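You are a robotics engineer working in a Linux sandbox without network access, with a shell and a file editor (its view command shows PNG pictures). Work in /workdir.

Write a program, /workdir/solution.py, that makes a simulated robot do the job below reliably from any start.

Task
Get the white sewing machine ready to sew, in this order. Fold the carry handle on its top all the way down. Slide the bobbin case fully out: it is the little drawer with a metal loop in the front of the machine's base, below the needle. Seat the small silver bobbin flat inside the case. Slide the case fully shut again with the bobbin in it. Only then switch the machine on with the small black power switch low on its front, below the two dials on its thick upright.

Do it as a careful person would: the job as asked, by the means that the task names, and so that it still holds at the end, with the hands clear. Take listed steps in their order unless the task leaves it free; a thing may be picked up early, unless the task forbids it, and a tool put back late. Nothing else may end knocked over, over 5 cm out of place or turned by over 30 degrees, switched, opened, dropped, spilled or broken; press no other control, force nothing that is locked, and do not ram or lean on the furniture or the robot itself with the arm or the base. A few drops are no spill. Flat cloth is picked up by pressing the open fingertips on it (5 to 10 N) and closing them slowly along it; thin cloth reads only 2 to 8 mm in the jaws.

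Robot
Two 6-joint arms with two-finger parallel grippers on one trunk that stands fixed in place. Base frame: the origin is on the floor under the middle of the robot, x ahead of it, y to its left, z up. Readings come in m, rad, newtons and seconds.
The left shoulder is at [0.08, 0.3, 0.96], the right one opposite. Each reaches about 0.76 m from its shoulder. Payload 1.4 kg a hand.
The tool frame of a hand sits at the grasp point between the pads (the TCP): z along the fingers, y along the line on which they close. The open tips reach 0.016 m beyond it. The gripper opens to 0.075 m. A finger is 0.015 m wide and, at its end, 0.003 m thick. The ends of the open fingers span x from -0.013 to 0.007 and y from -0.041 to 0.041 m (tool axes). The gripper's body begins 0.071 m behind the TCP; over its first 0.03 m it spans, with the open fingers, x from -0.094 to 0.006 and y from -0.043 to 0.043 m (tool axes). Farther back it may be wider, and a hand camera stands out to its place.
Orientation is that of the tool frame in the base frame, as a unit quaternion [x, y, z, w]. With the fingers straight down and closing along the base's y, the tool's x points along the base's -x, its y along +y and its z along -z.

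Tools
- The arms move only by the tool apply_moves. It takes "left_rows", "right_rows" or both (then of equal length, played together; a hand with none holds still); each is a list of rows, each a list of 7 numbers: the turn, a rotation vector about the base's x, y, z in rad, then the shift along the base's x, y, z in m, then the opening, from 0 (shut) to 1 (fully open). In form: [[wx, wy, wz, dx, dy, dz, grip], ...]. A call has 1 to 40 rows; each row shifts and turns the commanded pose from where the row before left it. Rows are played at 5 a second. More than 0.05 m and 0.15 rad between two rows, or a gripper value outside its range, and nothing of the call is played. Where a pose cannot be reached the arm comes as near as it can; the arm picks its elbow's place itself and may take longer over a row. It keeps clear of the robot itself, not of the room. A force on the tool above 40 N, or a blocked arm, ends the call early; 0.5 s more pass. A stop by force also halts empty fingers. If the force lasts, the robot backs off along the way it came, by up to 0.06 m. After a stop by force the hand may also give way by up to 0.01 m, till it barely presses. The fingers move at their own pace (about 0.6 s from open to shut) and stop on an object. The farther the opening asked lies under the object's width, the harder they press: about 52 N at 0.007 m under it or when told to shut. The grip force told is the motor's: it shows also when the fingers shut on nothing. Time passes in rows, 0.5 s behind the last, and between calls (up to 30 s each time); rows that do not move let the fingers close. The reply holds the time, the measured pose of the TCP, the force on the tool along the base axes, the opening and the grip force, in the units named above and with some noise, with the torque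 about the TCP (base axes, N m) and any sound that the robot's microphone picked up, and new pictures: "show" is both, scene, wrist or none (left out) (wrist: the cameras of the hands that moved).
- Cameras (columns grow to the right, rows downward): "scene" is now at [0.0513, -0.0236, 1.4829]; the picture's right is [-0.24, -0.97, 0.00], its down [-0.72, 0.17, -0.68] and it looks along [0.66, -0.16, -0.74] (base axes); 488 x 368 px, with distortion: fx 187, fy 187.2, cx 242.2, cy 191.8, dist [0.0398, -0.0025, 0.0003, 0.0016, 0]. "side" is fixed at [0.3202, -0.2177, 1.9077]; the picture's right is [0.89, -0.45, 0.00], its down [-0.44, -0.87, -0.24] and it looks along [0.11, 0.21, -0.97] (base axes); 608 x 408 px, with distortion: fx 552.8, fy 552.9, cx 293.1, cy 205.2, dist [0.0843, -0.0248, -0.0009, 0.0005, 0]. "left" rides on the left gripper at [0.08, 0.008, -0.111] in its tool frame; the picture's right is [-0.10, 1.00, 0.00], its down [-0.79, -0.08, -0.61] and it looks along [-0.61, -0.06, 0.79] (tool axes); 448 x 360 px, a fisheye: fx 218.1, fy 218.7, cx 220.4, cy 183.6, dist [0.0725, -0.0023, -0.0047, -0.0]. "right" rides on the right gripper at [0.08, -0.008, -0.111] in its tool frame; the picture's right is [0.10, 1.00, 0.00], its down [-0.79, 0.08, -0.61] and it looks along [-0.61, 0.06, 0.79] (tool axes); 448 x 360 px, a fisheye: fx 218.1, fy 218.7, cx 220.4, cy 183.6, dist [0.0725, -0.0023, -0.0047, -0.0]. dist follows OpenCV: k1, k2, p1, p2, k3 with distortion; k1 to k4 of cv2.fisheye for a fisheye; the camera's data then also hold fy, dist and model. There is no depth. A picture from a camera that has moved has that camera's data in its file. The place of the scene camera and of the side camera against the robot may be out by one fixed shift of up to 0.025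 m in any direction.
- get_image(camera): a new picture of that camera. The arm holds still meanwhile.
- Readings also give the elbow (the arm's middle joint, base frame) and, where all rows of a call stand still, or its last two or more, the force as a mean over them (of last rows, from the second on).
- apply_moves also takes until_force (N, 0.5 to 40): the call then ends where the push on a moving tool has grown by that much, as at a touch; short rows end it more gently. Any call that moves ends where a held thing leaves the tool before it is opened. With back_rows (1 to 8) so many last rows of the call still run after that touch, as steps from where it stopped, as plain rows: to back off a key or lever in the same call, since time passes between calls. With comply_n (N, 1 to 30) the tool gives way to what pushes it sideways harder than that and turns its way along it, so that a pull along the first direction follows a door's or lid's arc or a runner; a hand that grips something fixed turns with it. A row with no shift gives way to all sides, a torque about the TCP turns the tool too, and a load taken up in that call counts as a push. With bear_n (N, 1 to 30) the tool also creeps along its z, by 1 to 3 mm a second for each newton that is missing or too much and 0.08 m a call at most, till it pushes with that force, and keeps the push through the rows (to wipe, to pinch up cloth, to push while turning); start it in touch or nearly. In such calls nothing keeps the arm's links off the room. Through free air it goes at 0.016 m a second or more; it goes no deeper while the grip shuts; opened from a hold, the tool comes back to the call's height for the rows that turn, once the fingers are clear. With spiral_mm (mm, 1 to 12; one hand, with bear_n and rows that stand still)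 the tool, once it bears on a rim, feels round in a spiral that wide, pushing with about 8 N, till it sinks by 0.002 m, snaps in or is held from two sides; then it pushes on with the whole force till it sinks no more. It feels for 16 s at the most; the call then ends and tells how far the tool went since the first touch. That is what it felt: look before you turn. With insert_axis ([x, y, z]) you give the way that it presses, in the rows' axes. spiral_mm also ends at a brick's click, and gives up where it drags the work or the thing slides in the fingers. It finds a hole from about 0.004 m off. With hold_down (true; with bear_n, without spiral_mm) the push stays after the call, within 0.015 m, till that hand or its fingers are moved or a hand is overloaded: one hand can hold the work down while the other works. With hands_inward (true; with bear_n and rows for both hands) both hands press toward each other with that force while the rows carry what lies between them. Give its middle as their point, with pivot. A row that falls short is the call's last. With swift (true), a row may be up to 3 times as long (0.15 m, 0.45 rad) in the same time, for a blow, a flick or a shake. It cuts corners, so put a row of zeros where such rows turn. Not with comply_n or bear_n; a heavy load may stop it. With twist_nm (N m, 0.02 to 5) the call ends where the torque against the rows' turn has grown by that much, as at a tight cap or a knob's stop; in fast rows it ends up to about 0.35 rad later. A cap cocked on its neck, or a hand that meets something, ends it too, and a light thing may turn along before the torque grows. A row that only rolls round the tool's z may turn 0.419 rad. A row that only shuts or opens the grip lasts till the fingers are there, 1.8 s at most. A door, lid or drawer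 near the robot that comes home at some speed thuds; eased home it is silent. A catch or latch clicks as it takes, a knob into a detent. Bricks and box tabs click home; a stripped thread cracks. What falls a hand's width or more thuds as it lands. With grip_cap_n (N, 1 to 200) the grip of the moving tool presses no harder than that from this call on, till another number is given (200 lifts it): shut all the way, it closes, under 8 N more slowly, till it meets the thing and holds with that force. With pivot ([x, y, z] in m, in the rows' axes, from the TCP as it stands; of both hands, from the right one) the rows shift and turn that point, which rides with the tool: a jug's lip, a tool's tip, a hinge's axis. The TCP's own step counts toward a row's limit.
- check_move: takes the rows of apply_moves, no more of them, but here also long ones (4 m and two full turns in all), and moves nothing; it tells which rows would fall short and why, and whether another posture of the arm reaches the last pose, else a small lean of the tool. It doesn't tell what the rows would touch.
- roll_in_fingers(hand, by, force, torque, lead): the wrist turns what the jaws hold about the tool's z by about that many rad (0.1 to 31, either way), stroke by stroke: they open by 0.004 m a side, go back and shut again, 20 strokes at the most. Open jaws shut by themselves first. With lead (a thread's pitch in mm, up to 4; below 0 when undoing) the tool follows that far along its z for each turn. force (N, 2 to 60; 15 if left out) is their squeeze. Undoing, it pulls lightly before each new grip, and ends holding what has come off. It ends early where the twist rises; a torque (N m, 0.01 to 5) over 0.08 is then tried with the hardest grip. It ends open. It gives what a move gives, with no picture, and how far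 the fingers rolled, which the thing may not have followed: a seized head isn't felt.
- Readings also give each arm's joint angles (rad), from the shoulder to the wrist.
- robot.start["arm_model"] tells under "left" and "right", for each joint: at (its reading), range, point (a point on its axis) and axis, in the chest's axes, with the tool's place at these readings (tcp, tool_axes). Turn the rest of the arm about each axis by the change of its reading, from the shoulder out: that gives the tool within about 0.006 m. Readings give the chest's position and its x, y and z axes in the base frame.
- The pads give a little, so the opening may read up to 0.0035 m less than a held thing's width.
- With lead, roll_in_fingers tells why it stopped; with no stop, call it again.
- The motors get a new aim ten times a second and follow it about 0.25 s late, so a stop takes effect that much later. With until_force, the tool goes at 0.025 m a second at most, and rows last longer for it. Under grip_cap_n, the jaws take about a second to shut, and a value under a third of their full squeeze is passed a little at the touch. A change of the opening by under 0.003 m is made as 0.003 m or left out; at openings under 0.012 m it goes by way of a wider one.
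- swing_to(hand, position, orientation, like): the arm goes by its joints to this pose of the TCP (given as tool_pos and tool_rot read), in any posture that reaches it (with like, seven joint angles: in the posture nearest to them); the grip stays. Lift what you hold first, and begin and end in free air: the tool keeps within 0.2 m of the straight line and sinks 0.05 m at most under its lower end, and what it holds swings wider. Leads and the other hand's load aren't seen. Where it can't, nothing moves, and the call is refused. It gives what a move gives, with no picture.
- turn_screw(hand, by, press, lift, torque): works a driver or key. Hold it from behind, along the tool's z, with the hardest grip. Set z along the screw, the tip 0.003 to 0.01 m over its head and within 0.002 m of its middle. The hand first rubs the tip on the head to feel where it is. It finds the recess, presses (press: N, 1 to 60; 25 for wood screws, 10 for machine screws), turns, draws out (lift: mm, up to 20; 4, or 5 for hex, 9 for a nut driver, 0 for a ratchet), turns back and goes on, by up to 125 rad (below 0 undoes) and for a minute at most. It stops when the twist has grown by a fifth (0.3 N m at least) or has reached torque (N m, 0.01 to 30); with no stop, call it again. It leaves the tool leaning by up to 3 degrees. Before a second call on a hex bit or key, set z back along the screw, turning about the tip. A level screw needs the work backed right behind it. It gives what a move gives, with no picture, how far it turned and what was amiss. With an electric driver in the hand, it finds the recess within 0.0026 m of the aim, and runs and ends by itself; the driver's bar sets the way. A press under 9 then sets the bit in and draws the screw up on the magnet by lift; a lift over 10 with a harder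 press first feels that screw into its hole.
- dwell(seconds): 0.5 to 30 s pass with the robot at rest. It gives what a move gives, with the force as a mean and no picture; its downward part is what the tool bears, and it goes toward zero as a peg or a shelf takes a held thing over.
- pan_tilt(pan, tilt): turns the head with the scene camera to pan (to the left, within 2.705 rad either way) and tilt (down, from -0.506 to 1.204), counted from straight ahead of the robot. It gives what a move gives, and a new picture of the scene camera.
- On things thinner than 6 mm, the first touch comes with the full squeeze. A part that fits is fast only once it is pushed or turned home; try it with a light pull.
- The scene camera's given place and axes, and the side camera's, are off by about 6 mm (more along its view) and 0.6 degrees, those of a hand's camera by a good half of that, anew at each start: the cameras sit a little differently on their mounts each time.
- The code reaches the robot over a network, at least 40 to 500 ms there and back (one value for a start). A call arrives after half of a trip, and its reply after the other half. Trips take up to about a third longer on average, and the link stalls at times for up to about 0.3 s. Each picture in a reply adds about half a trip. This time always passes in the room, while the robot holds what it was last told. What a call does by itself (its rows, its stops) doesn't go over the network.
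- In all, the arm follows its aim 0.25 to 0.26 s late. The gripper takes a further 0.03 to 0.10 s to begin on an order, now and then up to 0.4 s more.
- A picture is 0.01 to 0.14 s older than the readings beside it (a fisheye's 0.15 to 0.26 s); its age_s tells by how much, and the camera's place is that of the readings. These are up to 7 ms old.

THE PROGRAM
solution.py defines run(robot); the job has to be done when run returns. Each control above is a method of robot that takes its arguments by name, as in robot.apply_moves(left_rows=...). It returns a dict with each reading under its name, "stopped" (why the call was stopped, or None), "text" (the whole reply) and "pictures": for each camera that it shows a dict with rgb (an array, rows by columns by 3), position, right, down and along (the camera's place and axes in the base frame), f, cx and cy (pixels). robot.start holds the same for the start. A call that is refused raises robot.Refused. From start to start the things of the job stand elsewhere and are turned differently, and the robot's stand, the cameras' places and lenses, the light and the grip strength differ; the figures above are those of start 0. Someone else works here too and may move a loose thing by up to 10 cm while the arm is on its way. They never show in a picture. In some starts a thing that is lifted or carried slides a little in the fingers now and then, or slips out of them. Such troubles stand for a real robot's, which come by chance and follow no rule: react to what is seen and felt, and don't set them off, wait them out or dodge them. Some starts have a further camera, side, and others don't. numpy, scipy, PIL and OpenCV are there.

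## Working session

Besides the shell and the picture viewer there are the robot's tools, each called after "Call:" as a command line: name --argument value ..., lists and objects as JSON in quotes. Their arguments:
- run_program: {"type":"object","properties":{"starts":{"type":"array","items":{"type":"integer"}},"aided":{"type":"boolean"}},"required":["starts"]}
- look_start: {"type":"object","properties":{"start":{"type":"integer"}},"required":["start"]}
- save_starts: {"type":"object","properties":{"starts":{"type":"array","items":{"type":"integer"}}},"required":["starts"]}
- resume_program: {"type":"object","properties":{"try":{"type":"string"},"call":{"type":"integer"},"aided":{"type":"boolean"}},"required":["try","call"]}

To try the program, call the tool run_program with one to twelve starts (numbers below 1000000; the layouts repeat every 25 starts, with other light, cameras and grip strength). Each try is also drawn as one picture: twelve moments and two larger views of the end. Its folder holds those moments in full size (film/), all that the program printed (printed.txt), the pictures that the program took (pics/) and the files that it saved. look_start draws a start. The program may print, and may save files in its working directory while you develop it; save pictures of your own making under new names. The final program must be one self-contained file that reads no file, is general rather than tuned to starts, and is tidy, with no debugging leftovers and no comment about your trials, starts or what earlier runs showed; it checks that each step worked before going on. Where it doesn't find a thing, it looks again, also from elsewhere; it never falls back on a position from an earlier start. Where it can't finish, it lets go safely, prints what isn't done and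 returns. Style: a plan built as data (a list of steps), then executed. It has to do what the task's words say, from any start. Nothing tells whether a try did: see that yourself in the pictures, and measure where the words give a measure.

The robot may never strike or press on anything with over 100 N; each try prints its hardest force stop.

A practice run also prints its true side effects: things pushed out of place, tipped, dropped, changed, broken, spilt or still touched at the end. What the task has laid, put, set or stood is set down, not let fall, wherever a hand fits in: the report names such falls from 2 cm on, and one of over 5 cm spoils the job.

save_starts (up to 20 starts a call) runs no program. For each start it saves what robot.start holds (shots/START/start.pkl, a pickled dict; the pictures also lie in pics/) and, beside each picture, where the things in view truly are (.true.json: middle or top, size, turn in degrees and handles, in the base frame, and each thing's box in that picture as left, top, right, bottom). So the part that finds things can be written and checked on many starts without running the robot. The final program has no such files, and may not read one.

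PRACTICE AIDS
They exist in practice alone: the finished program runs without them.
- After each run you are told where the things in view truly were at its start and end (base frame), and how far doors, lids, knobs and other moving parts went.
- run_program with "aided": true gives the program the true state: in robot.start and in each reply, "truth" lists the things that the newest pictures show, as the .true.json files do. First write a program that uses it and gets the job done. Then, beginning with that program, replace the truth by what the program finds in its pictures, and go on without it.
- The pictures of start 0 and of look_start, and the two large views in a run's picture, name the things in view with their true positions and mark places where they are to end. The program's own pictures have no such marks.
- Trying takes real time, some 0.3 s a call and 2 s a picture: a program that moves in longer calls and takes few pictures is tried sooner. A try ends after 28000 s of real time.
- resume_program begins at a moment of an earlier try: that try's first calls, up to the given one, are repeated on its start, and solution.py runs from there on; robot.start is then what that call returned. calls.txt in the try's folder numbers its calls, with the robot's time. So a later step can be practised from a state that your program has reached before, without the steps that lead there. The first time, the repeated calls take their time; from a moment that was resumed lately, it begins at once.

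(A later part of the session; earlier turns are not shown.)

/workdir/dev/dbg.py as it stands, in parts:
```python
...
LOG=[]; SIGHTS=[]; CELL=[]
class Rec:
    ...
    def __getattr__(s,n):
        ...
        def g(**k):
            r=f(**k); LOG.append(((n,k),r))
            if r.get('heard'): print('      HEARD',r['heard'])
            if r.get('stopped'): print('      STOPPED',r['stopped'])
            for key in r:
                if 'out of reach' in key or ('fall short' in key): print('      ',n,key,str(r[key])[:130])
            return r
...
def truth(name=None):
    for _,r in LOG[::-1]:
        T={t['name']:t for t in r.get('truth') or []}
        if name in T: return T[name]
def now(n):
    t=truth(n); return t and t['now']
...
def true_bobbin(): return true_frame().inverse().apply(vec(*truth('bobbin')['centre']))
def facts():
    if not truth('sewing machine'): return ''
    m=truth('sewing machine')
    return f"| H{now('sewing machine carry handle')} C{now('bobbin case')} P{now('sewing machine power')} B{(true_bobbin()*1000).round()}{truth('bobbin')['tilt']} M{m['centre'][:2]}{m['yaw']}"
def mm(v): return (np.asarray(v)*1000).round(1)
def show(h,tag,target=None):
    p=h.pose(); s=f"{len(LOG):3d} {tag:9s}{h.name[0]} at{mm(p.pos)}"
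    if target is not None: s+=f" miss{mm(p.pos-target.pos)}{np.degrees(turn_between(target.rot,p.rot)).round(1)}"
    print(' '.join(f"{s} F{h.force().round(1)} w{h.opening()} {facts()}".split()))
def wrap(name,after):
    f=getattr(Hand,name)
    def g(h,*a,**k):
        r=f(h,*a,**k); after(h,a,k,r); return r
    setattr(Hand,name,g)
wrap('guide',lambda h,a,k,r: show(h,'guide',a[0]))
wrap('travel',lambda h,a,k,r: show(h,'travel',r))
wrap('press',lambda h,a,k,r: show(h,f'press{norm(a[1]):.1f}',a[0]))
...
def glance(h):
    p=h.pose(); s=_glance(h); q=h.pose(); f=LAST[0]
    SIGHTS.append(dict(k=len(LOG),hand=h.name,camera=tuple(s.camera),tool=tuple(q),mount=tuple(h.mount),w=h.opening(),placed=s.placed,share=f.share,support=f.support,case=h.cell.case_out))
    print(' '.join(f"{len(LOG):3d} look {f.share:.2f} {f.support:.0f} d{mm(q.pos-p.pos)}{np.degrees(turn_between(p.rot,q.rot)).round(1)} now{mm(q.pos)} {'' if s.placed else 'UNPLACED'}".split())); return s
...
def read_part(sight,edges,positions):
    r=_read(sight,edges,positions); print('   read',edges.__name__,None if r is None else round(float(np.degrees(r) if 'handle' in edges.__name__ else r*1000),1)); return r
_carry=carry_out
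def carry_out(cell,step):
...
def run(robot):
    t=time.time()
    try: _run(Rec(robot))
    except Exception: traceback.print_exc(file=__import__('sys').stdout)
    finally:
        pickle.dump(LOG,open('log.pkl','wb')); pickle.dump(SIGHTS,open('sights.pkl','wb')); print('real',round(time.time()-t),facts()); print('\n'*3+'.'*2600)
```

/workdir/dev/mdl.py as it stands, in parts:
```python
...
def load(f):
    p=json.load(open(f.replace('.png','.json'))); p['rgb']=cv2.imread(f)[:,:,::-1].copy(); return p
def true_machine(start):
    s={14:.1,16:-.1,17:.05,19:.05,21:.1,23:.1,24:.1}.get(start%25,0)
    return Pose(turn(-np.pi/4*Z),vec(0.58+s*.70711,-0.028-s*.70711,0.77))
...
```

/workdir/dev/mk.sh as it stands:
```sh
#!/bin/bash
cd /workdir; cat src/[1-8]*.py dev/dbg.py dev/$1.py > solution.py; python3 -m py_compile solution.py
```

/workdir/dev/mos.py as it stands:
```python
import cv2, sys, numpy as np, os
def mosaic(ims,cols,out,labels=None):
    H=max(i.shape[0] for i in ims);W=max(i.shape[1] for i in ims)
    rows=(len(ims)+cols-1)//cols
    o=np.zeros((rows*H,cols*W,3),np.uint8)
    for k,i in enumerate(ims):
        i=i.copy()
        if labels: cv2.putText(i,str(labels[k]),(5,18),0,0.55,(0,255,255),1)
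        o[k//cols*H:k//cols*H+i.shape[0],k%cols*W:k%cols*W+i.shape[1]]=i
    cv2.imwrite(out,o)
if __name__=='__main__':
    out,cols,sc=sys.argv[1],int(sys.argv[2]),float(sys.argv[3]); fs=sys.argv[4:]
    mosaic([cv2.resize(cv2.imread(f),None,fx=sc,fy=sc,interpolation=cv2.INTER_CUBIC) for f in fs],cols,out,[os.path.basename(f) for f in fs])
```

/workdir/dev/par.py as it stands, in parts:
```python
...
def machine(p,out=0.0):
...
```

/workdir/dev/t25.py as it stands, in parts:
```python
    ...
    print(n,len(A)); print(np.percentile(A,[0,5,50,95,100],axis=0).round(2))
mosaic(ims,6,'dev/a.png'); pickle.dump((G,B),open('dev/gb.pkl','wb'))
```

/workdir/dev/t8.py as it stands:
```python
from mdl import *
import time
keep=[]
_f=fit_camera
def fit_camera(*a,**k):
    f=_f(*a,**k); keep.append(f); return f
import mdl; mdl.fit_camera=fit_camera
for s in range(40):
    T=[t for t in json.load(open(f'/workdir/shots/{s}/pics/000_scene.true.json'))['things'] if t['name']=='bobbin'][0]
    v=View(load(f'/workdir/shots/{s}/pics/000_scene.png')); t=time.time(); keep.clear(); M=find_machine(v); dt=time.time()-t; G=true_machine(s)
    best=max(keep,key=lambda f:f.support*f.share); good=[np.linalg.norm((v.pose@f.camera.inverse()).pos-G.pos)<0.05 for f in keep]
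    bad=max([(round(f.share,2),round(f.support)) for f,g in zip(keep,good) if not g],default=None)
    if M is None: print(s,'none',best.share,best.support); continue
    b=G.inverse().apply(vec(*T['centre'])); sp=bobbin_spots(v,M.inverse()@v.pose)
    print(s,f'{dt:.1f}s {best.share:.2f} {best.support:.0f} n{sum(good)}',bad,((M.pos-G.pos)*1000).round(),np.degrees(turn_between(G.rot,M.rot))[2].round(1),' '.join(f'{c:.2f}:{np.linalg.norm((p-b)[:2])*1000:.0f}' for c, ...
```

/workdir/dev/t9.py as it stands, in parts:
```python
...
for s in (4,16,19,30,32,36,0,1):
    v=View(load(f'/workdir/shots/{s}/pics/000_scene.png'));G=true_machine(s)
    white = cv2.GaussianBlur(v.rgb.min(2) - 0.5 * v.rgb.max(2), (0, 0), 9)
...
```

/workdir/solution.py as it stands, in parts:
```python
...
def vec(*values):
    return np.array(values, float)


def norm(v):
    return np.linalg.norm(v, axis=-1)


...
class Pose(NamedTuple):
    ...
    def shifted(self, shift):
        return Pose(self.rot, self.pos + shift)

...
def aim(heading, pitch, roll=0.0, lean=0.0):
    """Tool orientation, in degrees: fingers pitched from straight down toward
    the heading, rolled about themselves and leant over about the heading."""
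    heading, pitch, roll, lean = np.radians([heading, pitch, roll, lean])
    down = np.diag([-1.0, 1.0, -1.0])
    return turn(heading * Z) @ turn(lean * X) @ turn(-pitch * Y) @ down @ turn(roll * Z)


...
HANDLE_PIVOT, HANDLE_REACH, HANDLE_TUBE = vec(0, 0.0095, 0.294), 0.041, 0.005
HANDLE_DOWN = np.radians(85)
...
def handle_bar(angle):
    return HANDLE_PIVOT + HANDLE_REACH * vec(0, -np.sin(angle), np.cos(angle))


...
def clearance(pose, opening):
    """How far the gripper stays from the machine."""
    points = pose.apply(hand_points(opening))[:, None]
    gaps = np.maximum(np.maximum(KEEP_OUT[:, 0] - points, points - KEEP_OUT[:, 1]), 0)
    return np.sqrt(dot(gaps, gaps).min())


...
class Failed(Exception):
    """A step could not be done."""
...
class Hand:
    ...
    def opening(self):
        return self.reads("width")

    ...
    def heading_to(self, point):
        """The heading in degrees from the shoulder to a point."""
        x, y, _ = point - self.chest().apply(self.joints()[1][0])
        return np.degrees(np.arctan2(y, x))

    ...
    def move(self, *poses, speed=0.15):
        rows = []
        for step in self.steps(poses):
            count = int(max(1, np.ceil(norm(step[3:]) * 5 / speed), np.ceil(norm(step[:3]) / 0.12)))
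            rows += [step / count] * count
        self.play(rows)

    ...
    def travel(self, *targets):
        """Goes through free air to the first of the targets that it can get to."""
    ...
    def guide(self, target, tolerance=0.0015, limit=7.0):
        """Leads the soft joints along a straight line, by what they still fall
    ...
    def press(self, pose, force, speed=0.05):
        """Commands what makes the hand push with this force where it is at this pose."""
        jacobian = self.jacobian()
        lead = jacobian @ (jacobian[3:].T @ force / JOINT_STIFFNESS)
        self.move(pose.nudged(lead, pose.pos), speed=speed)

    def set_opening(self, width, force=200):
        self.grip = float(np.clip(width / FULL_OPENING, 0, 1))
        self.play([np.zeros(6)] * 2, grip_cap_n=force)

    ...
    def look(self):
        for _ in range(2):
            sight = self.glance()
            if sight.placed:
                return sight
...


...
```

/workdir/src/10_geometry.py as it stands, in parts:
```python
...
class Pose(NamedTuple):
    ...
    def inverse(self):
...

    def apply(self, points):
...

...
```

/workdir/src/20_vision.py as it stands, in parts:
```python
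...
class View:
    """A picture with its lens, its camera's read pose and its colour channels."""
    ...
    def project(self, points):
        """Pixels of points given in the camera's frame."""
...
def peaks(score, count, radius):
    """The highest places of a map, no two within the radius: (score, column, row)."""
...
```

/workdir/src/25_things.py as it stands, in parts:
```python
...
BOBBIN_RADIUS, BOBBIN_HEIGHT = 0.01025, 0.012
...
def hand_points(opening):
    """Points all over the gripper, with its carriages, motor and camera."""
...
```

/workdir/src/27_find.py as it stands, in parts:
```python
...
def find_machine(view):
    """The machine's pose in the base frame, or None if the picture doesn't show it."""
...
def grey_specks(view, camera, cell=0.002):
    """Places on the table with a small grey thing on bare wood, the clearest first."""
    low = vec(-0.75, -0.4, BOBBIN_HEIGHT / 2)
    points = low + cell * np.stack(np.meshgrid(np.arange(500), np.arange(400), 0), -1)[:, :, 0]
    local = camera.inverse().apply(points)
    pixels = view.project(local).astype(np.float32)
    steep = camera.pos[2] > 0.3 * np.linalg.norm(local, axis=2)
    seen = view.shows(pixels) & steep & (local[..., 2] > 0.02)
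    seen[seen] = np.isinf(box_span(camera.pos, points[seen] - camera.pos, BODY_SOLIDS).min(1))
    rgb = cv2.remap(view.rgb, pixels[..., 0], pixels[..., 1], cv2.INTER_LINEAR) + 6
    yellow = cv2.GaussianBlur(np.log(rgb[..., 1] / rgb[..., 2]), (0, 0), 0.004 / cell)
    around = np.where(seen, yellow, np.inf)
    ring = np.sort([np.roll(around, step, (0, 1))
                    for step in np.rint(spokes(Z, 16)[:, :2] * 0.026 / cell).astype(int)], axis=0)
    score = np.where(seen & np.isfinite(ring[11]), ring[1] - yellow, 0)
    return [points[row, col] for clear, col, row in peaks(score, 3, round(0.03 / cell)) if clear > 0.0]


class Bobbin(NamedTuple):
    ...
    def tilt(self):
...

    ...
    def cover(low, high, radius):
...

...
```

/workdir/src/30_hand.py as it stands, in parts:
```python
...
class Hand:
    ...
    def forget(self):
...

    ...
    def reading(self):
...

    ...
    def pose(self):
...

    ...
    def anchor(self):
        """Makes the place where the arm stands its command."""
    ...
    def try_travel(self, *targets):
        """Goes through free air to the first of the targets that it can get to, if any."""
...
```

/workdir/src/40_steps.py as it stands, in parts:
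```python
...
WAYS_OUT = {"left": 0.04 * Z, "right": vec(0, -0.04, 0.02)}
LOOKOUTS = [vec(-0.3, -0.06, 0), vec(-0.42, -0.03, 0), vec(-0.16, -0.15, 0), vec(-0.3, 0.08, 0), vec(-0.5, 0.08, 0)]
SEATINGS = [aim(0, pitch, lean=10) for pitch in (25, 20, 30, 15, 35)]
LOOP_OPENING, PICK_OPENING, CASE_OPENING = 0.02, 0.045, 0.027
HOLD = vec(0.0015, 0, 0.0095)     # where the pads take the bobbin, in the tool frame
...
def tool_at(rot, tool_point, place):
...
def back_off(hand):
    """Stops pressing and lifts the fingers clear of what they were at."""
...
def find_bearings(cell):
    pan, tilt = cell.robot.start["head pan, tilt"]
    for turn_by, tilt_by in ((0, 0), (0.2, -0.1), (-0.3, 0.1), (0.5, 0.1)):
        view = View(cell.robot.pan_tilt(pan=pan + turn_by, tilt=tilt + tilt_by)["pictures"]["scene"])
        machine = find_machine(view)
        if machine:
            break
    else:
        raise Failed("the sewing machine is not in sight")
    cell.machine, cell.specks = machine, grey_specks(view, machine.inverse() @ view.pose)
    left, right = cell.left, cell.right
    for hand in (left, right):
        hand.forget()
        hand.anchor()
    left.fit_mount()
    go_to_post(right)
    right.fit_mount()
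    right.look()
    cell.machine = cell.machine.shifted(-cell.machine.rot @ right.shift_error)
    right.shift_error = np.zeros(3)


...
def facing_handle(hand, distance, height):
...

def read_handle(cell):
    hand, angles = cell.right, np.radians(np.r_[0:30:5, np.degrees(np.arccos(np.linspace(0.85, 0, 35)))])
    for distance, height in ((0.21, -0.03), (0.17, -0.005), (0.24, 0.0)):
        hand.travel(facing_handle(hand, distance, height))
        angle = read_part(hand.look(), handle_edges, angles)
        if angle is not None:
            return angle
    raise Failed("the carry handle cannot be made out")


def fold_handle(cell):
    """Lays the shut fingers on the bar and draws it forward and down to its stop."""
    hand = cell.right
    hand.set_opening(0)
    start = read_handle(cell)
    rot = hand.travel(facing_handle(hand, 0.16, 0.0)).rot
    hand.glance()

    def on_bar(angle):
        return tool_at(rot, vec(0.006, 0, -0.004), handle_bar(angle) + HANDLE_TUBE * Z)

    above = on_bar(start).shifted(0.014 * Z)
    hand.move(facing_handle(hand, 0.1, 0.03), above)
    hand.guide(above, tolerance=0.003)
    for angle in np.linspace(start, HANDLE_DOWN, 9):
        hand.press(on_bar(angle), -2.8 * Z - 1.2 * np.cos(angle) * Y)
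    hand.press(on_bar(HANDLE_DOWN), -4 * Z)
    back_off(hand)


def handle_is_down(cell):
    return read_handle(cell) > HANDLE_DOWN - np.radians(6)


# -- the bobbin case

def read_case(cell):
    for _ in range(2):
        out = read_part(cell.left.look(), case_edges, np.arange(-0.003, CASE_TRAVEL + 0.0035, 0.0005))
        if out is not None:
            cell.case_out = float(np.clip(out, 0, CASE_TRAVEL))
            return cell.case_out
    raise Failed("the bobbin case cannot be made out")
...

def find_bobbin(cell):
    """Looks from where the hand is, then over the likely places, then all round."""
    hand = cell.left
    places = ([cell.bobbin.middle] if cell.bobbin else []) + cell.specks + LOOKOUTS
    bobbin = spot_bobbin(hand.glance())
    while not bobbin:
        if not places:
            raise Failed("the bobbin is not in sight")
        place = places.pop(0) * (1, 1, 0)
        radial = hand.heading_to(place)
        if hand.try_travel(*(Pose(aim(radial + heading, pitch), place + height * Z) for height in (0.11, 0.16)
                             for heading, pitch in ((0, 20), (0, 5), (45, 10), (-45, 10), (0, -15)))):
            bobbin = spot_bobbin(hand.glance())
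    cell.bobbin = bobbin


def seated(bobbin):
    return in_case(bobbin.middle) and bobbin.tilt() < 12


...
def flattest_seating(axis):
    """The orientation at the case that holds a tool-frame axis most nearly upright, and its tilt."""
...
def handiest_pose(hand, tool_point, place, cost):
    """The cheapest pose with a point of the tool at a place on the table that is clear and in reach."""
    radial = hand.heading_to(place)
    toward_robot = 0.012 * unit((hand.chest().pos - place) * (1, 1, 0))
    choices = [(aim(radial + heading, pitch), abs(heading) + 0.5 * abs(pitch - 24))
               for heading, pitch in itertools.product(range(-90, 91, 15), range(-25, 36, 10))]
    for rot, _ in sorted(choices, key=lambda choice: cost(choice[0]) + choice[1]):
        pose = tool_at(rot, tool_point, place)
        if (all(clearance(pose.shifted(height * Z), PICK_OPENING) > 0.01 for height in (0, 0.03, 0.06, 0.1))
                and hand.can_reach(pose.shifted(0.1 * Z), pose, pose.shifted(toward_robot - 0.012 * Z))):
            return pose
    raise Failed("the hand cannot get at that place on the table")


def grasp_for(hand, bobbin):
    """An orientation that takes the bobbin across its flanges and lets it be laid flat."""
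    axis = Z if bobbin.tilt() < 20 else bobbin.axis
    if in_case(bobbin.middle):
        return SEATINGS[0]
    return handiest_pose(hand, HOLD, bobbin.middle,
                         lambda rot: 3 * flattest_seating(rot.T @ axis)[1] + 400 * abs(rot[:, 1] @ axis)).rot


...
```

```bash
cd /workdir && python3 - <<'EOF'
s=open('src/40_steps.py').read()
a=s.index('def read_handle(cell)'); b=s.index('# -- the bobbin case')
s=s[:a]+'''def fold_handle(cell):
    """Lays the shut fingers on the bar and draws it forward and down to its stop."""
    hand = cell.right
    hand.set_opening(0)
    hand.travel(facing_handle(hand, 0.21, -0.03))
    hand.look()
    rot = hand.travel(facing_handle(hand, 0.16, 0.0)).rot
    hand.glance()

    def on_bar(angle):
        return tool_at(rot, vec(0.006, 0, -0.004), handle_bar(angle) + HANDLE_TUBE * Z)

    above = on_bar(0).shifted(0.014 * Z)
    hand.move(facing_handle(hand, 0.1, 0.03), above)
    hand.guide(above, tolerance=0.003)
    for angle in np.linspace(0, HANDLE_DOWN, 9):
        hand.press(on_bar(angle), -2.8 * Z - 1.2 * np.cos(angle) * Y)
    hand.press(on_bar(HANDLE_DOWN), -4 * Z)
    back_off(hand)


def handle_is_down(cell):
    hand, angles = cell.right, np.arccos(np.linspace(1, 0, 41))
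    for distance, height in ((0.21, -0.03), (0.17, -0.005), (0.24, 0.0)):
        hand.travel(facing_handle(hand, distance, height))
        angle = read_part(hand.look(), handle_edges, angles)
        if angle is not None:
            return angle > HANDLE_DOWN - np.radians(6)
    raise Failed("the carry handle cannot be made out")


'''+s[b:]
a=s.index('def find_bobbin(cell)'); b=s.index('def seated(')
s=s[:a]+'''def lookouts(hand, place):
    """Poses clear of the machine from which the hand's camera sees a place on the table."""
    radial = hand.heading_to(place)
    poses = [Pose(aim(radial + heading, pitch), vec(*place[:2], height)) for height in (0.11, 0.16)
             for heading, pitch in ((0, 20), (0, 5), (45, 10), (-45, 10), (0, -15))]
    return [pose for pose in poses if clearance(pose, hand.opening()) > 0.02]


def find_bobbin(cell):
    """Looks from where the hand is, then over the likely places, then all round."""
    hand, likely = cell.left, [cell.bobbin.middle] if cell.bobbin else cell.specks
    places = likely + sorted(SEARCH_PLACES, key=lambda place: norm(place - (likely or SEARCH_PLACES)[0]))
    bobbin = spot_bobbin(hand.glance())
    for place in places:
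        if not bobbin and hand.try_travel(*lookouts(hand, place)):
            bobbin = spot_bobbin(hand.glance())
    if not bobbin:
        raise Failed("the bobbin is not in sight")
    cell.bobbin = bobbin


'''+s[b:]
s=s.replace('''LOOKOUTS = [vec(-0.3, -0.06, 0), vec(-0.42, -0.03, 0), vec(-0.16, -0.15, 0), vec(-0.3, 0.08, 0), vec(-0.5, 0.08, 0)]''',
'''SEARCH_PLACES = [vec(x, y, 0) for x, y in ((-0.3, -0.08), (-0.42, -0.03), (-0.2, -0.15), (-0.08, -0.17),
                                           (-0.3, 0.08), (-0.48, 0.08))]''')
s=s.replace('0.02, 0.045, 0.027','0.02, 0.036, 0.027')
s=s.replace('''    choices = [(aim(radial + heading, pitch), abs(heading) + 0.5 * abs(pitch - 24))
               for heading, pitch in itertools.product(range(-90, 91, 15), range(-25, 36, 10))]''','''    choices = [(aim(radial + heading, pitch, lean=lean), abs(heading) + abs(pitch - 24) + 3 * abs(lean))
               for heading, pitch, lean in itertools.product(range(-90, 91, 15), range(-25, 36, 10), (0, 12, -12))]''')
s=s.replace('''lambda rot: 3 * flattest_seating(rot.T @ axis)[1] + 400 * abs(rot[:, 1] @ axis)).rot''','''lambda rot: 2 * flattest_seating(rot.T @ axis)[1] + 400 * abs(rot[:, 1] @ axis)).rot''')
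open('src/40_steps.py','w').write(s)
s=open('dev/dbg.py').read()
s=s.replace("wrap('travel',lambda h,a,k,r: show(h,'travel',r))","wrap('try_travel',lambda h,a,k,r: show(h,'travel',r))\nwrap('touch_down',lambda h,a,k,r: show(h,'touch',a[0]))")
s=s.replace("                if 'out of reach' in key or ('fall short' in key): print('      ',n,key,str(r[key])[:130])","                if 'out of reach' in key: print('      ',n,key,str(r[key])[:130])\n                if 'fall short' in key: print('   short',str(r[key]).split(':')[1][:40] if ':' in str(r[key]) else '')")
s=s.replace("_carry=carry_out","""def bob(b): return 'None' if b is None else f"{mm(b.middle)} tilt {b.tilt():.0f} like {b.likeness:.2f}"
_spot=spot_bobbin; _fitb=fit_bobbin; QUIET=[0]
def spot_bobbin(sight):
    QUIET[0]=1; r=_spot(sight); QUIET[0]=0; print('   spot',bob(r),facts()); return r
def fit_bobbin(*a):
    r=_fitb(*a)
    if not QUIET[0]: print('   fit',bob(r),'from',mm(a[1].middle),facts())
    return r
_carry=carry_out""")
s=s.replace("""| H{now('sewing machine carry handle')} C{now('bobbin case')} P{now('sewing machine power')} B{(true_bobbin()*1000).round()}{truth('bobbin')['tilt']} M{m['centre'][:2]}{m['yaw']}\"""","""| H{now('sewing machine carry handle')} C{now('bobbin case')} P{now('sewing machine power')} B{(true_bobbin()*1000).round() if truth('bobbin') else ''}{truth('bobbin')['tilt'] if truth('bobbin') else ''} M{m['centre'][:2]}{m['yaw']}\"""")
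s=s.replace("print('real',round(time.time()-t),facts())","print('real',round(time.time()-t),'sim',LOG[-1][1].get('time_s'),facts())")
open('dev/dbg.py','w').write(s)
EOF
echo > dev/x8.py; dev/mk.sh x8; python3 -m pyflakes solution.py 2>&1 | head; sed -i 's/sp=bobbin_spots/sp=grey_specks/; s/for c,p in sp/for c,p in enumerate(sp)/' dev/t8.py; python3 dev/t8.py | awk '{print $1, $(NF-2), $(NF-1), $NF}' | paste - - - -
```

```text
python3.13: No module named pyflakes
0 0.00:319 1.00:3 2.00:257	1 0.00:346 1.00:1 2.00:482	2 0.00:334 1.00:1 2.00:301	3 0.00:1 1.00:269 2.00:158
4 0.00:3 1.00:709 2.00:300	5 0.00:310 1.00:2 2.00:256	6 0.00:675 1.00:327 2.00:1	7 0.00:324 1.00:2 2.00:238
8 0.00:646 1.00:360 2.00:3	9 0.00:1 1.00:323 2.00:165	10 0.00:344 1.00:1 2.00:544	11 0.00:2 1.00:378 2.00:115
12 0.00:762 1.00:309 2.00:1	13 0.00:3 1.00:326 2.00:172	14 0.00:3 1.00:176 2.00:252	15 0.00:2 1.00:344 2.00:133
16 0.00:299 1.00:2 2.00:244	17 0.00:1 1.00:385 2.00:194	18 0.00:2 1.00:325 2.00:559	19 0.00:329 1.00:239 2.00:3
20 0.00:294 1.00:1 2.00:264	21 0.00:357 1.00:652 2.00:1	22 0.00:1 1.00:339 2.00:149	23 0.00:352 1.00:2 2.00:625
24 0.00:409 1.00:3 2.00:424	25 0.00:320 1.00:2 2.00:261	26 0.00:349 1.00:1 2.00:251	27 0.00:320 1.00:3 2.00:298
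28 0.00:2 1.00:262 2.00:580	29 0.00:1 1.00:331 2.00:184	30 0.00:305 1.00:703 2.00:3	31 0.00:1 1.00:338 2.00:511
32 0.00:320 1.00:2 2.00:238	33 0.00:1 1.00:376 2.00:84	34 0.00:304 1.00:1 2.00:694	35 0.00:349 1.00:1 2.00:624
36 0.00:348 1.00:2 2.00:260	37 0.00:763 1.00:307 2.00:3	38 0.00:699 1.00:1 2.00:379	39 0.00:374 1.00:1 2.00:176
```

```bash
cd /workdir && cat > dev/t27.py <<'EOF'
from mdl import *
ims=[]
for s in range(0,40,5):
    v=View(load(f'/workdir/shots/{s}/pics/000_scene.png')); M=find_machine(v); cam=M.inverse()@v.pose
    im=cv2.imread(f'/workdir/shots/{s}/pics/000_scene.png'); sp=grey_specks(v,cam)
    for i,p in enumerate(sp):
        px=v.project(cam.inverse().apply(p)).astype(int); cv2.circle(im,tuple(px),9,(0,255,0),1); cv2.putText(im,str(i),tuple(px+8),0,.5,(0,255,0),1)
    ims.append(im); print(s,(np.array(sp)[:,:2]*1000).round().tolist())
mosaic(ims[:6],3,'dev/a.png')
EOF
python3 dev/t27.py
```

```text
0 [[-450.0, 254.0], [-366.0, -56.0], [-306.0, 196.0]]
5 [[-450.0, 240.0], [-360.0, -58.0], [-312.0, 194.0]]
10 [[-452.0, 254.0], [-308.0, -58.0], [212.0, -216.0]]
15 [[-324.0, -64.0], [-450.0, 258.0], [-194.0, -86.0]]
20 [[-436.0, 236.0], [-388.0, -54.0], [-304.0, 196.0]]
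25 [[-440.0, 258.0], [-366.0, -52.0], [-306.0, 200.0]]
30 [[-436.0, 238.0], [232.0, 320.0], [-358.0, -58.0]]
35 [[-446.0, 262.0], [-308.0, -58.0], [224.0, -384.0]]
```

View /workdir/dev/a.png

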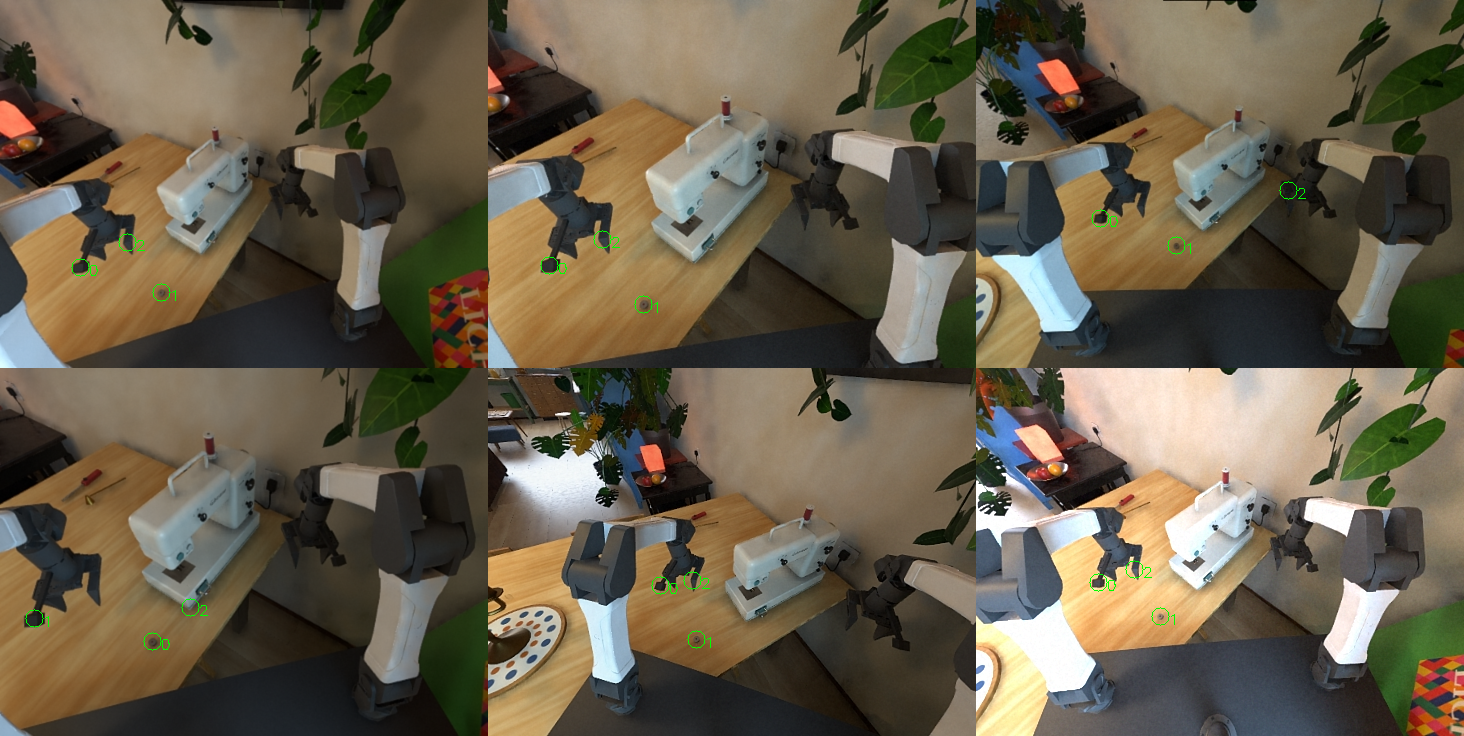

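```bash
cd /workdir && python3 - <<'EOF'
s=open('src/40_steps.py').read()
s=s.replace('''    cell.machine, cell.specks = machine, grey_specks(view, machine.inverse() @ view.pose)
    left, right = cell.left, cell.right
    for hand in (left, right):
        hand.forget()
        hand.anchor()
''','''    left, right = cell.left, cell.right
    for hand in (left, right):
        view.cover((view.pose.inverse() @ hand.reading()).apply(hand_points(hand.opening())), margin=8)
        hand.forget()
        hand.anchor()
    cell.machine, cell.specks = machine, grey_specks(view, machine.inverse() @ view.pose)
''')
open('src/40_steps.py','w').write(s)
s=open('src/27_find.py').read()
s=s.replace("low = vec(-0.75, -0.4, BOBBIN_HEIGHT / 2)","low = vec(-0.7, -0.25, BOBBIN_HEIGHT / 2)").replace("np.arange(500), np.arange(400)","np.arange(400), np.arange(280)")
s=s.replace("peaks(score, 3, round(0.03 / cell)) if clear > 0.0]","peaks(score, 2, round(0.03 / cell)) if clear > 0.02]")
open('src/27_find.py','w').write(s)
EOF
cat > dev/t27.py <<'EOF'
from mdl import *
for s in range(40):
    T=[t for t in json.load(open(f'/workdir/shots/{s}/pics/000_scene.true.json'))['things'] if t['name']=='bobbin'][0]
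    S=pickle.load(open(f'/workdir/shots/{s}/start.pkl','rb'))
    v=View(S['pictures']['scene']); M=find_machine(v); cam=M.inverse()@v.pose; b=true_machine(s).inverse().apply(vec(*T['centre']))
    for h in('left','right'):
        v.cover((v.pose.inverse()@Pose(Rotation.from_quat(S[h+'_tool_rot']).as_matrix(),vec(*S[h+'_tool_pos']))).apply(hand_points(.075)),margin=8)
    print(s,[round(norm((p-b)[:2])*1000) for p in grey_specks(v,cam)],end='; ')
EOF
python3 dev/t27.py; dev/mk.sh x8
```

```text
0 [3, 179]; 1 [1, 91]; 2 [1, 247]; 3 [1, 158]; 4 [3, 182]; 5 [2, 170]; 6 [1, 130]; 7 [2, 119]; 8 [3, 82]; 9 [1, 165]; 10 [1, 118]; 11 [2, 115]; 12 [1, 243]; 13 [3, 172]; 14 [3, 176]; 15 [2, 133]; 16 [2, 107]; 17 [1, 194]; 18 [2, 182]; 19 [3, 151]; 20 [1, 196]; 21 [1, 250]; 22 [1, 149]; 23 [2, 255]; 24 [3, 139]; 25 [2, 430]; 26 [1, 91]; 27 [3, 247]; 28 [2, 158]; 29 [1, 184]; 30 [3, 170]; 31 [1, 132]; 32 [2, 117]; 33 [1, 84]; 34 [1, 163]; 35 [1, 118]; 36 [2, 113]; 37 [3, 241]; 38 [1, 172]; 39 [1, 176]; 
```

Call:
run_program --starts '[1,12,23,30]' --aided true

```text
start 1: the program ran to its end; ended at 217 s after 237 calls; force stops 1, the hardest at 40 N; side effects: none; picture: runs/013_start1/film.png
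truly, at the start (base frame, m): sewing machine carry handle middle [0.583, -0.018, 1.095], turned to 0.0 degrees (shut 0.0, open 85.0); bobbin case middle [0.436, 0.019, 0.806], slid to 0.0 (shut 0.0, open 0.052); bobbin middle [0.342, 0.13, 0.776], turned -170.0 degrees; sewing machine bobbin case top [0.445, 0.028, 0.803], turned -45.0 degrees; sewing machine power middle [0.639, -0.188, 0.865], slid to 0.0 (shut 0.0, open 0.01); sewing machine length dial middle [0.621, -0.178, 0.92], turned to 100.0 degrees (shut 0.0, open 150.0); sewing machine start key middle [0.437, 0.041, 0.955], slid to -0.0 (shut 0.0, open 0.003); presser foot lever middle [0.504, 0.053, 0.898], slid to 0.0 (shut 0.0, open 0.012); sewing machine stitch dial middle [0.62, -0.179, 0.995], turned to 0.0 degrees (shut 0.0, open 110.0); sewing machine reverse key middle [0.462, 0.016, 0.955], slid to -0.0 (shut 0.0, open 0.003); sewing machine tension dial middle [0.493, -0.03, 1.02], turned to 50.0 degrees (shut 0.0, open 100.0); sewing machine middle [0.58, -0.028, 0.916], turned -45.0 degrees; sewing machine plug middle [0.749, -0.296, 0.88], turned -135.0 degrees; sewing machine handwheel middle [0.733, -0.181, 0.995], turned to 0.0 degrees (shut 0.0, open 360.0); sewing machine cord middle [0.76, -0.232, 0.789]; thread spool middle [0.682, -0.081, 1.09], turned 135.0 degrees
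truly, at the end (base frame, m): sewing machine carry handle middle [0.562, -0.04, 1.067], turned to 85.0 degrees (shut 0.0, open 85.0); bobbin case middle [0.436, 0.019, 0.806], slid to 0.0 (shut 0.0, open 0.052); bobbin middle [0.439, 0.032, 0.809], turned 173.0 degrees; sewing machine bobbin case top [0.445, 0.028, 0.803], turned -45.0 degrees; sewing machine power middle [0.646, -0.195, 0.865], slid to 0.01 (shut 0.0, open 0.01); sewing machine start key middle [0.437, 0.041, 0.955], slid to -0.0 (shut 0.0, open 0.003); sewing machine reverse key middle [0.462, 0.016, 0.955], slid to -0.0 (shut 0.0, open 0.003); presser foot lever middle [0.504, 0.053, 0.897], slid to 0.0005 (shut 0.0, open 0.012); sewing machine length dial middle [0.621, -0.178, 0.92], turned to 100.0 degrees (shut 0.0, open 150.0); sewing machine tension dial middle [0.493, -0.03, 1.02], turned to 50.0 degrees (shut 0.0, open 100.0); sewing machine stitch dial middle [0.62, -0.179, 0.995], turned to 0.0 degrees (shut 0.0, open 110.0); sewing machine middle [0.58, -0.028, 0.916], turned -45.0 degrees; sewing machine handwheel middle [0.733, -0.181, 0.995], turned to -0.0 degrees (shut 0.0, open 360.0); sewing machine plug middle [0.749, -0.296, 0.88], turned -135.0 degrees; thread spool middle [0.682, -0.081, 1.09], turned 135.0 degrees; sewing machine cord middle [0.76, -0.232, 0.789]
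truly, parts that move: sewing machine carry handle turns from 0 (shut) to 85 (open) degrees: 0 at the start, 0 to 85 on the way, 85 at the end; bobbin case slides from 0 (shut) to 52 (open) mm: 0 at the start, 0 to 52 on the way, 0 at the end; sewing machine power slides from 0 (shut) to 10 (open) mm: 0 at the start, 0 to 10 on the way, 10 at the end; sewing machine length dial turns from 0 (shut) to 150 (open) degrees: 100 at the start, 100 to 100 on the way, 100 at the end; sewing machine start key slides from 0 (shut) to 3 (open) mm: -0 at the start, -0 to -0 on the way, -0 at the end; presser foot lever slides from 0 (shut) to 12 (open) mm: 0 at the start, 0 to 0.5 on the way, 0.5 at the end; sewing machine stitch dial turns from 0 (shut) to 110 (open) degrees: 0 at the start, 0 to 0 on the way, 0 at the end; sewing machine reverse key slides from 0 (shut) to 3 (open) mm: -0 at the start, -0 to -0 on the way, -0 at the end
..................................................................................................................................................................................................................................................................................................................................................................................................................................................................................................................................................................................................................................................................................................................................................................................................................................................................................................................................................................................................................................................................................................................................................................................................................................................................................................................................................................................................................................................................................................................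.................................................................................................................................................................................................................................................................................................................................................................................................................................................................................................................................................................................................................................................................................................................................................................................................................................................................................................................................................................................................................................................................................

start 12: the program ran to its end; ended at 198 s after 241 calls; force stops 0; side effects: none; picture: runs/013_start12/film.png
truly, at the start (base frame, m): sewing machine carry handle middle [0.583, -0.018, 1.095], turned to 0.0 degrees (shut 0.0, open 85.0); bobbin case middle [0.436, 0.019, 0.806], slid to 0.0 (shut 0.0, open 0.052); bobbin middle [0.243, 0.248, 0.776], turned 168.0 degrees; sewing machine bobbin case top [0.445, 0.028, 0.803], turned -45.0 degrees; sewing machine length dial middle [0.621, -0.178, 0.92], turned to 100.0 degrees (shut 0.0, open 150.0); presser foot lever middle [0.504, 0.053, 0.898], slid to 0.0 (shut 0.0, open 0.012); sewing machine start key middle [0.437, 0.041, 0.955], slid to -0.0 (shut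 0.0, open 0.003); sewing machine stitch dial middle [0.62, -0.179, 0.995], turned to 0.0 degrees (shut 0.0, open 110.0); sewing machine reverse key middle [0.462, 0.016, 0.955], slid to -0.0 (shut 0.0, open 0.003); sewing machine tension dial middle [0.493, -0.03, 1.02], turned to 50.0 degrees (shut 0.0, open 100.0); sewing machine middle [0.58, -0.028, 0.916], turned -45.0 degrees; sewing machine plug middle [0.749, -0.296, 0.88], turned -135.0 degrees; sewing machine handwheel middle [0.733, -0.181, 0.995], turned to 0.0 degrees (shut 0.0, open 360.0); sewing machine cord middle [0.76, -0.232, 0.789]; thread spool middle [0.682, -0.081, 1.09], turned 135.0 degrees
truly, at the end (base frame, m): sewing machine carry handle middle [0.562, -0.04, 1.067], turned to 85.0 degrees (shut 0.0, open 85.0); bobbin case middle [0.436, 0.019, 0.806], slid to 0.0 (shut 0.0, open 0.052); bobbin middle [0.442, 0.028, 0.809], turned 135.0 degrees; sewing machine bobbin case top [0.445, 0.028, 0.803], turned -45.0 degrees; sewing machine power middle [0.646, -0.195, 0.865], slid to 0.01 (shut 0.0, open 0.01); sewing machine start key middle [0.437, 0.041, 0.955], slid to -0.0 (shut 0.0, open 0.003); sewing machine reverse key middle [0.462, 0.016, 0.955], slid to -0.0 (shut 0.0, open 0.003); presser foot lever middle [0.504, 0.053, 0.897], slid to 0.0006 (shut 0.0, open 0.012); sewing machine length dial middle [0.621, -0.178, 0.92], turned to 100.0 degrees (shut 0.0, open 150.0); sewing machine tension dial middle [0.493, -0.03, 1.02], turned to 50.0 degrees (shut 0.0, open 100.0); sewing machine stitch dial middle [0.62, -0.179, 0.995], turned to 0.0 degrees (shut 0.0, open 110.0); sewing machine middle [0.58, -0.028, 0.916], turned -45.0 degrees; sewing machine plug middle [0.749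, -0.296, 0.88], turned -135.0 degrees; sewing machine handwheel middle [0.733, -0.181, 0.995], turned to 0.0 degrees (shut 0.0, open 360.0); thread spool middle [0.682, -0.081, 1.09], turned 135.0 degrees; sewing machine cord middle [0.76, -0.232, 0.789]
truly, parts that move: sewing machine carry handle turns from 0 (shut) to 85 (open) degrees: 0 at the start, 0 to 85 on the way, 85 at the end; bobbin case slides from 0 (shut) to 52 (open) mm: 0 at the start, 0 to 52 on the way, 0 at the end; sewing machine length dial turns from 0 (shut) to 150 (open) degrees: 100 at the start, 100 to 100 on the way, 100 at the end; presser foot lever slides from 0 (shut) to 12 (open) mm: 0 at the start, 0 to 0.6 on the way, 0.6 at the end; sewing machine start key slides from 0 (shut) to 3 (open) mm: -0 at the start, -0 to -0 on the way, -0 at the end; sewing machine stitch dial turns from 0 (shut) to 110 (open) degrees: 0 at the start, 0 to 0 on the way, 0 at the end; sewing machine reverse key slides from 0 (shut) to 3 (open) mm: -0 at the start, -0 to -0 on the way, -0 at the end; sewing machine tension dial turns from 0 (shut) to 100 (open) degrees: 50 at the start, 50 to 50 on the way, 50 at the end
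................................................................................................................................................................................................................................................................................................................................................................................................................................................................................................................................................................................................................................................................................................................................................................................................................................................................................................................................................................................................................................................................................................................................................................................................................................................................................................................................................................................................................................................................................................................................................................................................................................................................................................................................................................................................................................................................................................................................................................................................................................................................................................................................................................................................................................................................................................................................................................................................................................................................................................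...................................................................................................

start 23: the program ran to its end; ended at 234 s after 258 calls; force stops 0; side effects: none; picture: runs/013_start23/film.png
truly, at the start (base frame, m): sewing machine carry handle middle [0.654, -0.089, 1.095], turned to 0.0 degrees (shut 0.0, open 85.0); bobbin case middle [0.507, -0.052, 0.806], slid to 0.0 (shut 0.0, open 0.052); bobbin middle [0.278, 0.158, 0.776], turned 36.0 degrees; sewing machine bobbin case top [0.516, -0.042, 0.803], turned -45.0 degrees; sewing machine power middle [0.71, -0.259, 0.865], slid to 0.0 (shut 0.0, open 0.01); sewing machine reverse key middle [0.532, -0.054, 0.955], slid to -0.0 (shut 0.0, open 0.003); sewing machine tension dial middle [0.564, -0.101, 1.02], turned to 50.0 degrees (shut 0.0, open 100.0); sewing machine length dial middle [0.691, -0.249, 0.92], turned to 100.0 degrees (shut 0.0, open 150.0); sewing machine start key middle [0.508, -0.03, 0.955], slid to -0.0 (shut 0.0, open 0.003); sewing machine stitch dial middle [0.691, -0.249, 0.995], turned to 0.0 degrees (shut 0.0, open 110.0); sewing machine middle [0.651, -0.099, 0.916], turned -45.0 degrees; presser foot lever middle [0.575, -0.017, 0.898], slid to 0.0 (shut 0.0, open 0.012); sewing machine plug middle [0.82, -0.367, 0.88], turned -135.0 degrees; sewing machine handwheel middle [0.804, -0.252, 0.995], turned to 0.0 degrees (shut 0.0, open 360.0); thread spool middle [0.753, -0.152, 1.09], turned 135.0 degrees; sewing machine cord middle [0.831, -0.303, 0.789]
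truly, at the end (base frame, m): sewing machine carry handle middle [0.632, -0.11, 1.067], turned to 85.0 degrees (shut 0.0, open 85.0); bobbin case middle [0.47, -0.088, 0.806], slid to 0.052 (shut 0.0, open 0.052); bobbin middle [0.377, 0.146, 0.776], turned 43.0 degrees; sewing machine bobbin case top [0.479, -0.079, 0.803], turned -45.0 degrees; sewing machine power middle [0.71, -0.259, 0.865], slid to 0.0 (shut 0.0, open 0.01); sewing machine start key middle [0.508, -0.03, 0.955], slid to -0.0 (shut 0.0, open 0.003); sewing machine reverse key middle [0.532, -0.054, 0.955], slid to -0.0 (shut 0.0, open 0.003); presser foot lever middle [0.575, -0.017, 0.897], slid to 0.0003 (shut 0.0, open 0.012); sewing machine length dial middle [0.691, -0.249, 0.92], turned to 100.0 degrees (shut 0.0, open 150.0); sewing machine stitch dial middle [0.691, -0.249, 0.995], turned to 0.0 degrees (shut 0.0, open 110.0); sewing machine tension dial middle [0.564, -0.101, 1.02], turned to 50.0 degrees (shut 0.0, open 100.0); sewing machine middle [0.651, -0.099, 0.916], turned -45.0 degrees; sewing machine plug middle [0.82, -0.367, 0.88], turned -135.0 degrees; sewing machine handwheel middle [0.804, -0.252, 0.995], turned to -0.0 degrees (shut 0.0, open 360.0); thread spool middle [0.753, -0.152, 1.09], turned 135.0 degrees; sewing machine cord middle [0.831, -0.303, 0.789]
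truly, parts that move: sewing machine carry handle turns from 0 (shut) to 85 (open) degrees: 0 at the start, 0 to 85 on the way, 85 at the end; bobbin case slides from 0 (shut) to 52 (open) mm: 0 at the start, 0 to 52 on the way, 52 at the end; sewing machine power slides from 0 (shut) to 10 (open) mm: 0 at the start, 0 to 0 on the way, 0 at the end; sewing machine reverse key slides from 0 (shut) to 3 (open) mm: -0 at the start, -0 to -0 on the way, -0 at the end; sewing machine tension dial turns from 0 (shut) to 100 (open) degrees: 50 at the start, 50 to 50 on the way, 50 at the end; sewing machine length dial turns from 0 (shut) to 150 (open) degrees: 100 at the start, 100 to 100 on the way, 100 at the end; sewing machine start key slides from 0 (shut) to 3 (open) mm: -0 at the start, -0 to -0 on the way, -0 at the end; sewing machine stitch dial turns from 0 (shut) to 110 (open) degrees: 0 at the start, 0 to 0 on the way, 0 at the end
.....................................................................................................................................................................................................................................................................................................................................................................................................................................................................................................................................................................................................................................................................................................................................................................................................................................................................................................................................................................................................................................................................................................................................................................................................................................................................................................................................................................................................................................................................................................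..............................................................................................................................................................................................................................................................................................................................................................................................................................................................................................................................................................................................................................................................................................................................................................................................................................................................................................................................................................................................................................................................................................

start 30: the program ran to its end; ended at 217 s after 234 calls; force stops 1, the hardest at 41 N; side effects: none; picture: runs/013_start30/film.png
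truly, at the start (base frame, m): sewing machine carry handle middle [0.583, -0.018, 1.095], turned to 0.0 degrees (shut 0.0, open 85.0); bobbin case middle [0.436, 0.019, 0.806], slid to 0.0 (shut 0.0, open 0.052); bobbin middle [0.284, 0.187, 0.776], turned -10.0 degrees; sewing machine bobbin case top [0.445, 0.028, 0.803], turned -45.0 degrees; sewing machine length dial middle [0.621, -0.178, 0.92], turned to 100.0 degrees (shut 0.0, open 150.0); presser foot lever middle [0.504, 0.053, 0.898], slid to 0.0 (shut 0.0, open 0.012); sewing machine start key middle [0.437, 0.041, 0.955], slid to -0.0 (shut 0.0, open 0.003); sewing machine stitch dial middle [0.62, -0.179, 0.995], turned to 0.0 degrees (shut 0.0, open 110.0); sewing machine reverse key middle [0.462, 0.016, 0.955], slid to -0.0 (shut 0.0, open 0.003); sewing machine tension dial middle [0.493, -0.03, 1.02], turned to 50.0 degrees (shut 0.0, open 100.0); sewing machine middle [0.58, -0.028, 0.916], turned -45.0 degrees; sewing machine plug middle [0.749, -0.296, 0.88], turned -135.0 degrees; sewing machine handwheel middle [0.733, -0.181, 0.995], turned to 0.0 degrees (shut 0.0, open 360.0); sewing machine cord middle [0.76, -0.232, 0.789]; thread spool middle [0.682, -0.081, 1.09], turned 135.0 degrees
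truly, at the end (base frame, m): sewing machine carry handle middle [0.562, -0.04, 1.067], turned to 85.0 degrees (shut 0.0, open 85.0); bobbin case middle [0.436, 0.019, 0.806], slid to 0.0 (shut 0.0, open 0.052); bobbin middle [0.442, 0.031, 0.809], turned -29.0 degrees; sewing machine bobbin case top [0.445, 0.028, 0.803], turned -45.0 degrees; sewing machine power middle [0.646, -0.195, 0.865], slid to 0.01 (shut 0.0, open 0.01); sewing machine start key middle [0.437, 0.041, 0.955], slid to -0.0 (shut 0.0, open 0.003); sewing machine reverse key middle [0.462, 0.016, 0.955], slid to -0.0 (shut 0.0, open 0.003); presser foot lever middle [0.504, 0.053, 0.897], slid to 0.0005 (shut 0.0, open 0.012); sewing machine length dial middle [0.621, -0.178, 0.92], turned to 100.0 degrees (shut 0.0, open 150.0); sewing machine tension dial middle [0.493, -0.03, 1.02], turned to 50.0 degrees (shut 0.0, open 100.0); sewing machine stitch dial middle [0.62, -0.179, 0.995], turned to 0.0 degrees (shut 0.0, open 110.0); sewing machine middle [0.58, -0.028, 0.916], turned -45.0 degrees; sewing machine plug middle [0.749, -0.296, 0.88], turned -135.0 degrees; sewing machine handwheel middle [0.733, -0.181, 0.995], turned to 0.0 degrees (shut 0.0, open 360.0); thread spool middle [0.682, -0.081, 1.09], turned 135.0 degrees; sewing machine cord middle [0.76, -0.232, 0.789]
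truly, parts that move: sewing machine carry handle turns from 0 (shut) to 85 (open) degrees: 0 at the start, 0 to 85 on the way, 85 at the end; bobbin case slides from 0 (shut) to 52 (open) mm: 0 at the start, 0 to 52 on the way, 0 at the end; sewing machine length dial turns from 0 (shut) to 150 (open) degrees: 100 at the start, 100 to 100 on the way, 100 at the end; presser foot lever slides from 0 (shut) to 12 (open) mm: 0 at the start, 0 to 0.5 on the way, 0.5 at the end; sewing machine start key slides from 0 (shut) to 3 (open) mm: -0 at the start, -0 to -0 on the way, -0 at the end; sewing machine stitch dial turns from 0 (shut) to 110 (open) degrees: 0 at the start, 0 to 0 on the way, 0 at the end; sewing machine reverse key slides from 0 (shut) to 3 (open) mm: -0 at the start, -0 to -0 on the way, -0 at the end; sewing machine tension dial turns from 0 (shut) to 100 (open) degrees: 50 at the start, 50 to 50 on the way, 50 at the end
....................................................................................................................................................................................................................................................................................................................................................................................................................................................................................................................................................................................................................................................................................................................................................................................................................................................................................................................................................................................................................................................................................................................................................................................................................................................................................................................................................................................................................................................................................................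...............................................................................................................................................................................................................................................................................................................................................................................................................................................................................................................................................................................................................................................................................................................................................................................................................................................................................................................................................................................................................................................................................................
```

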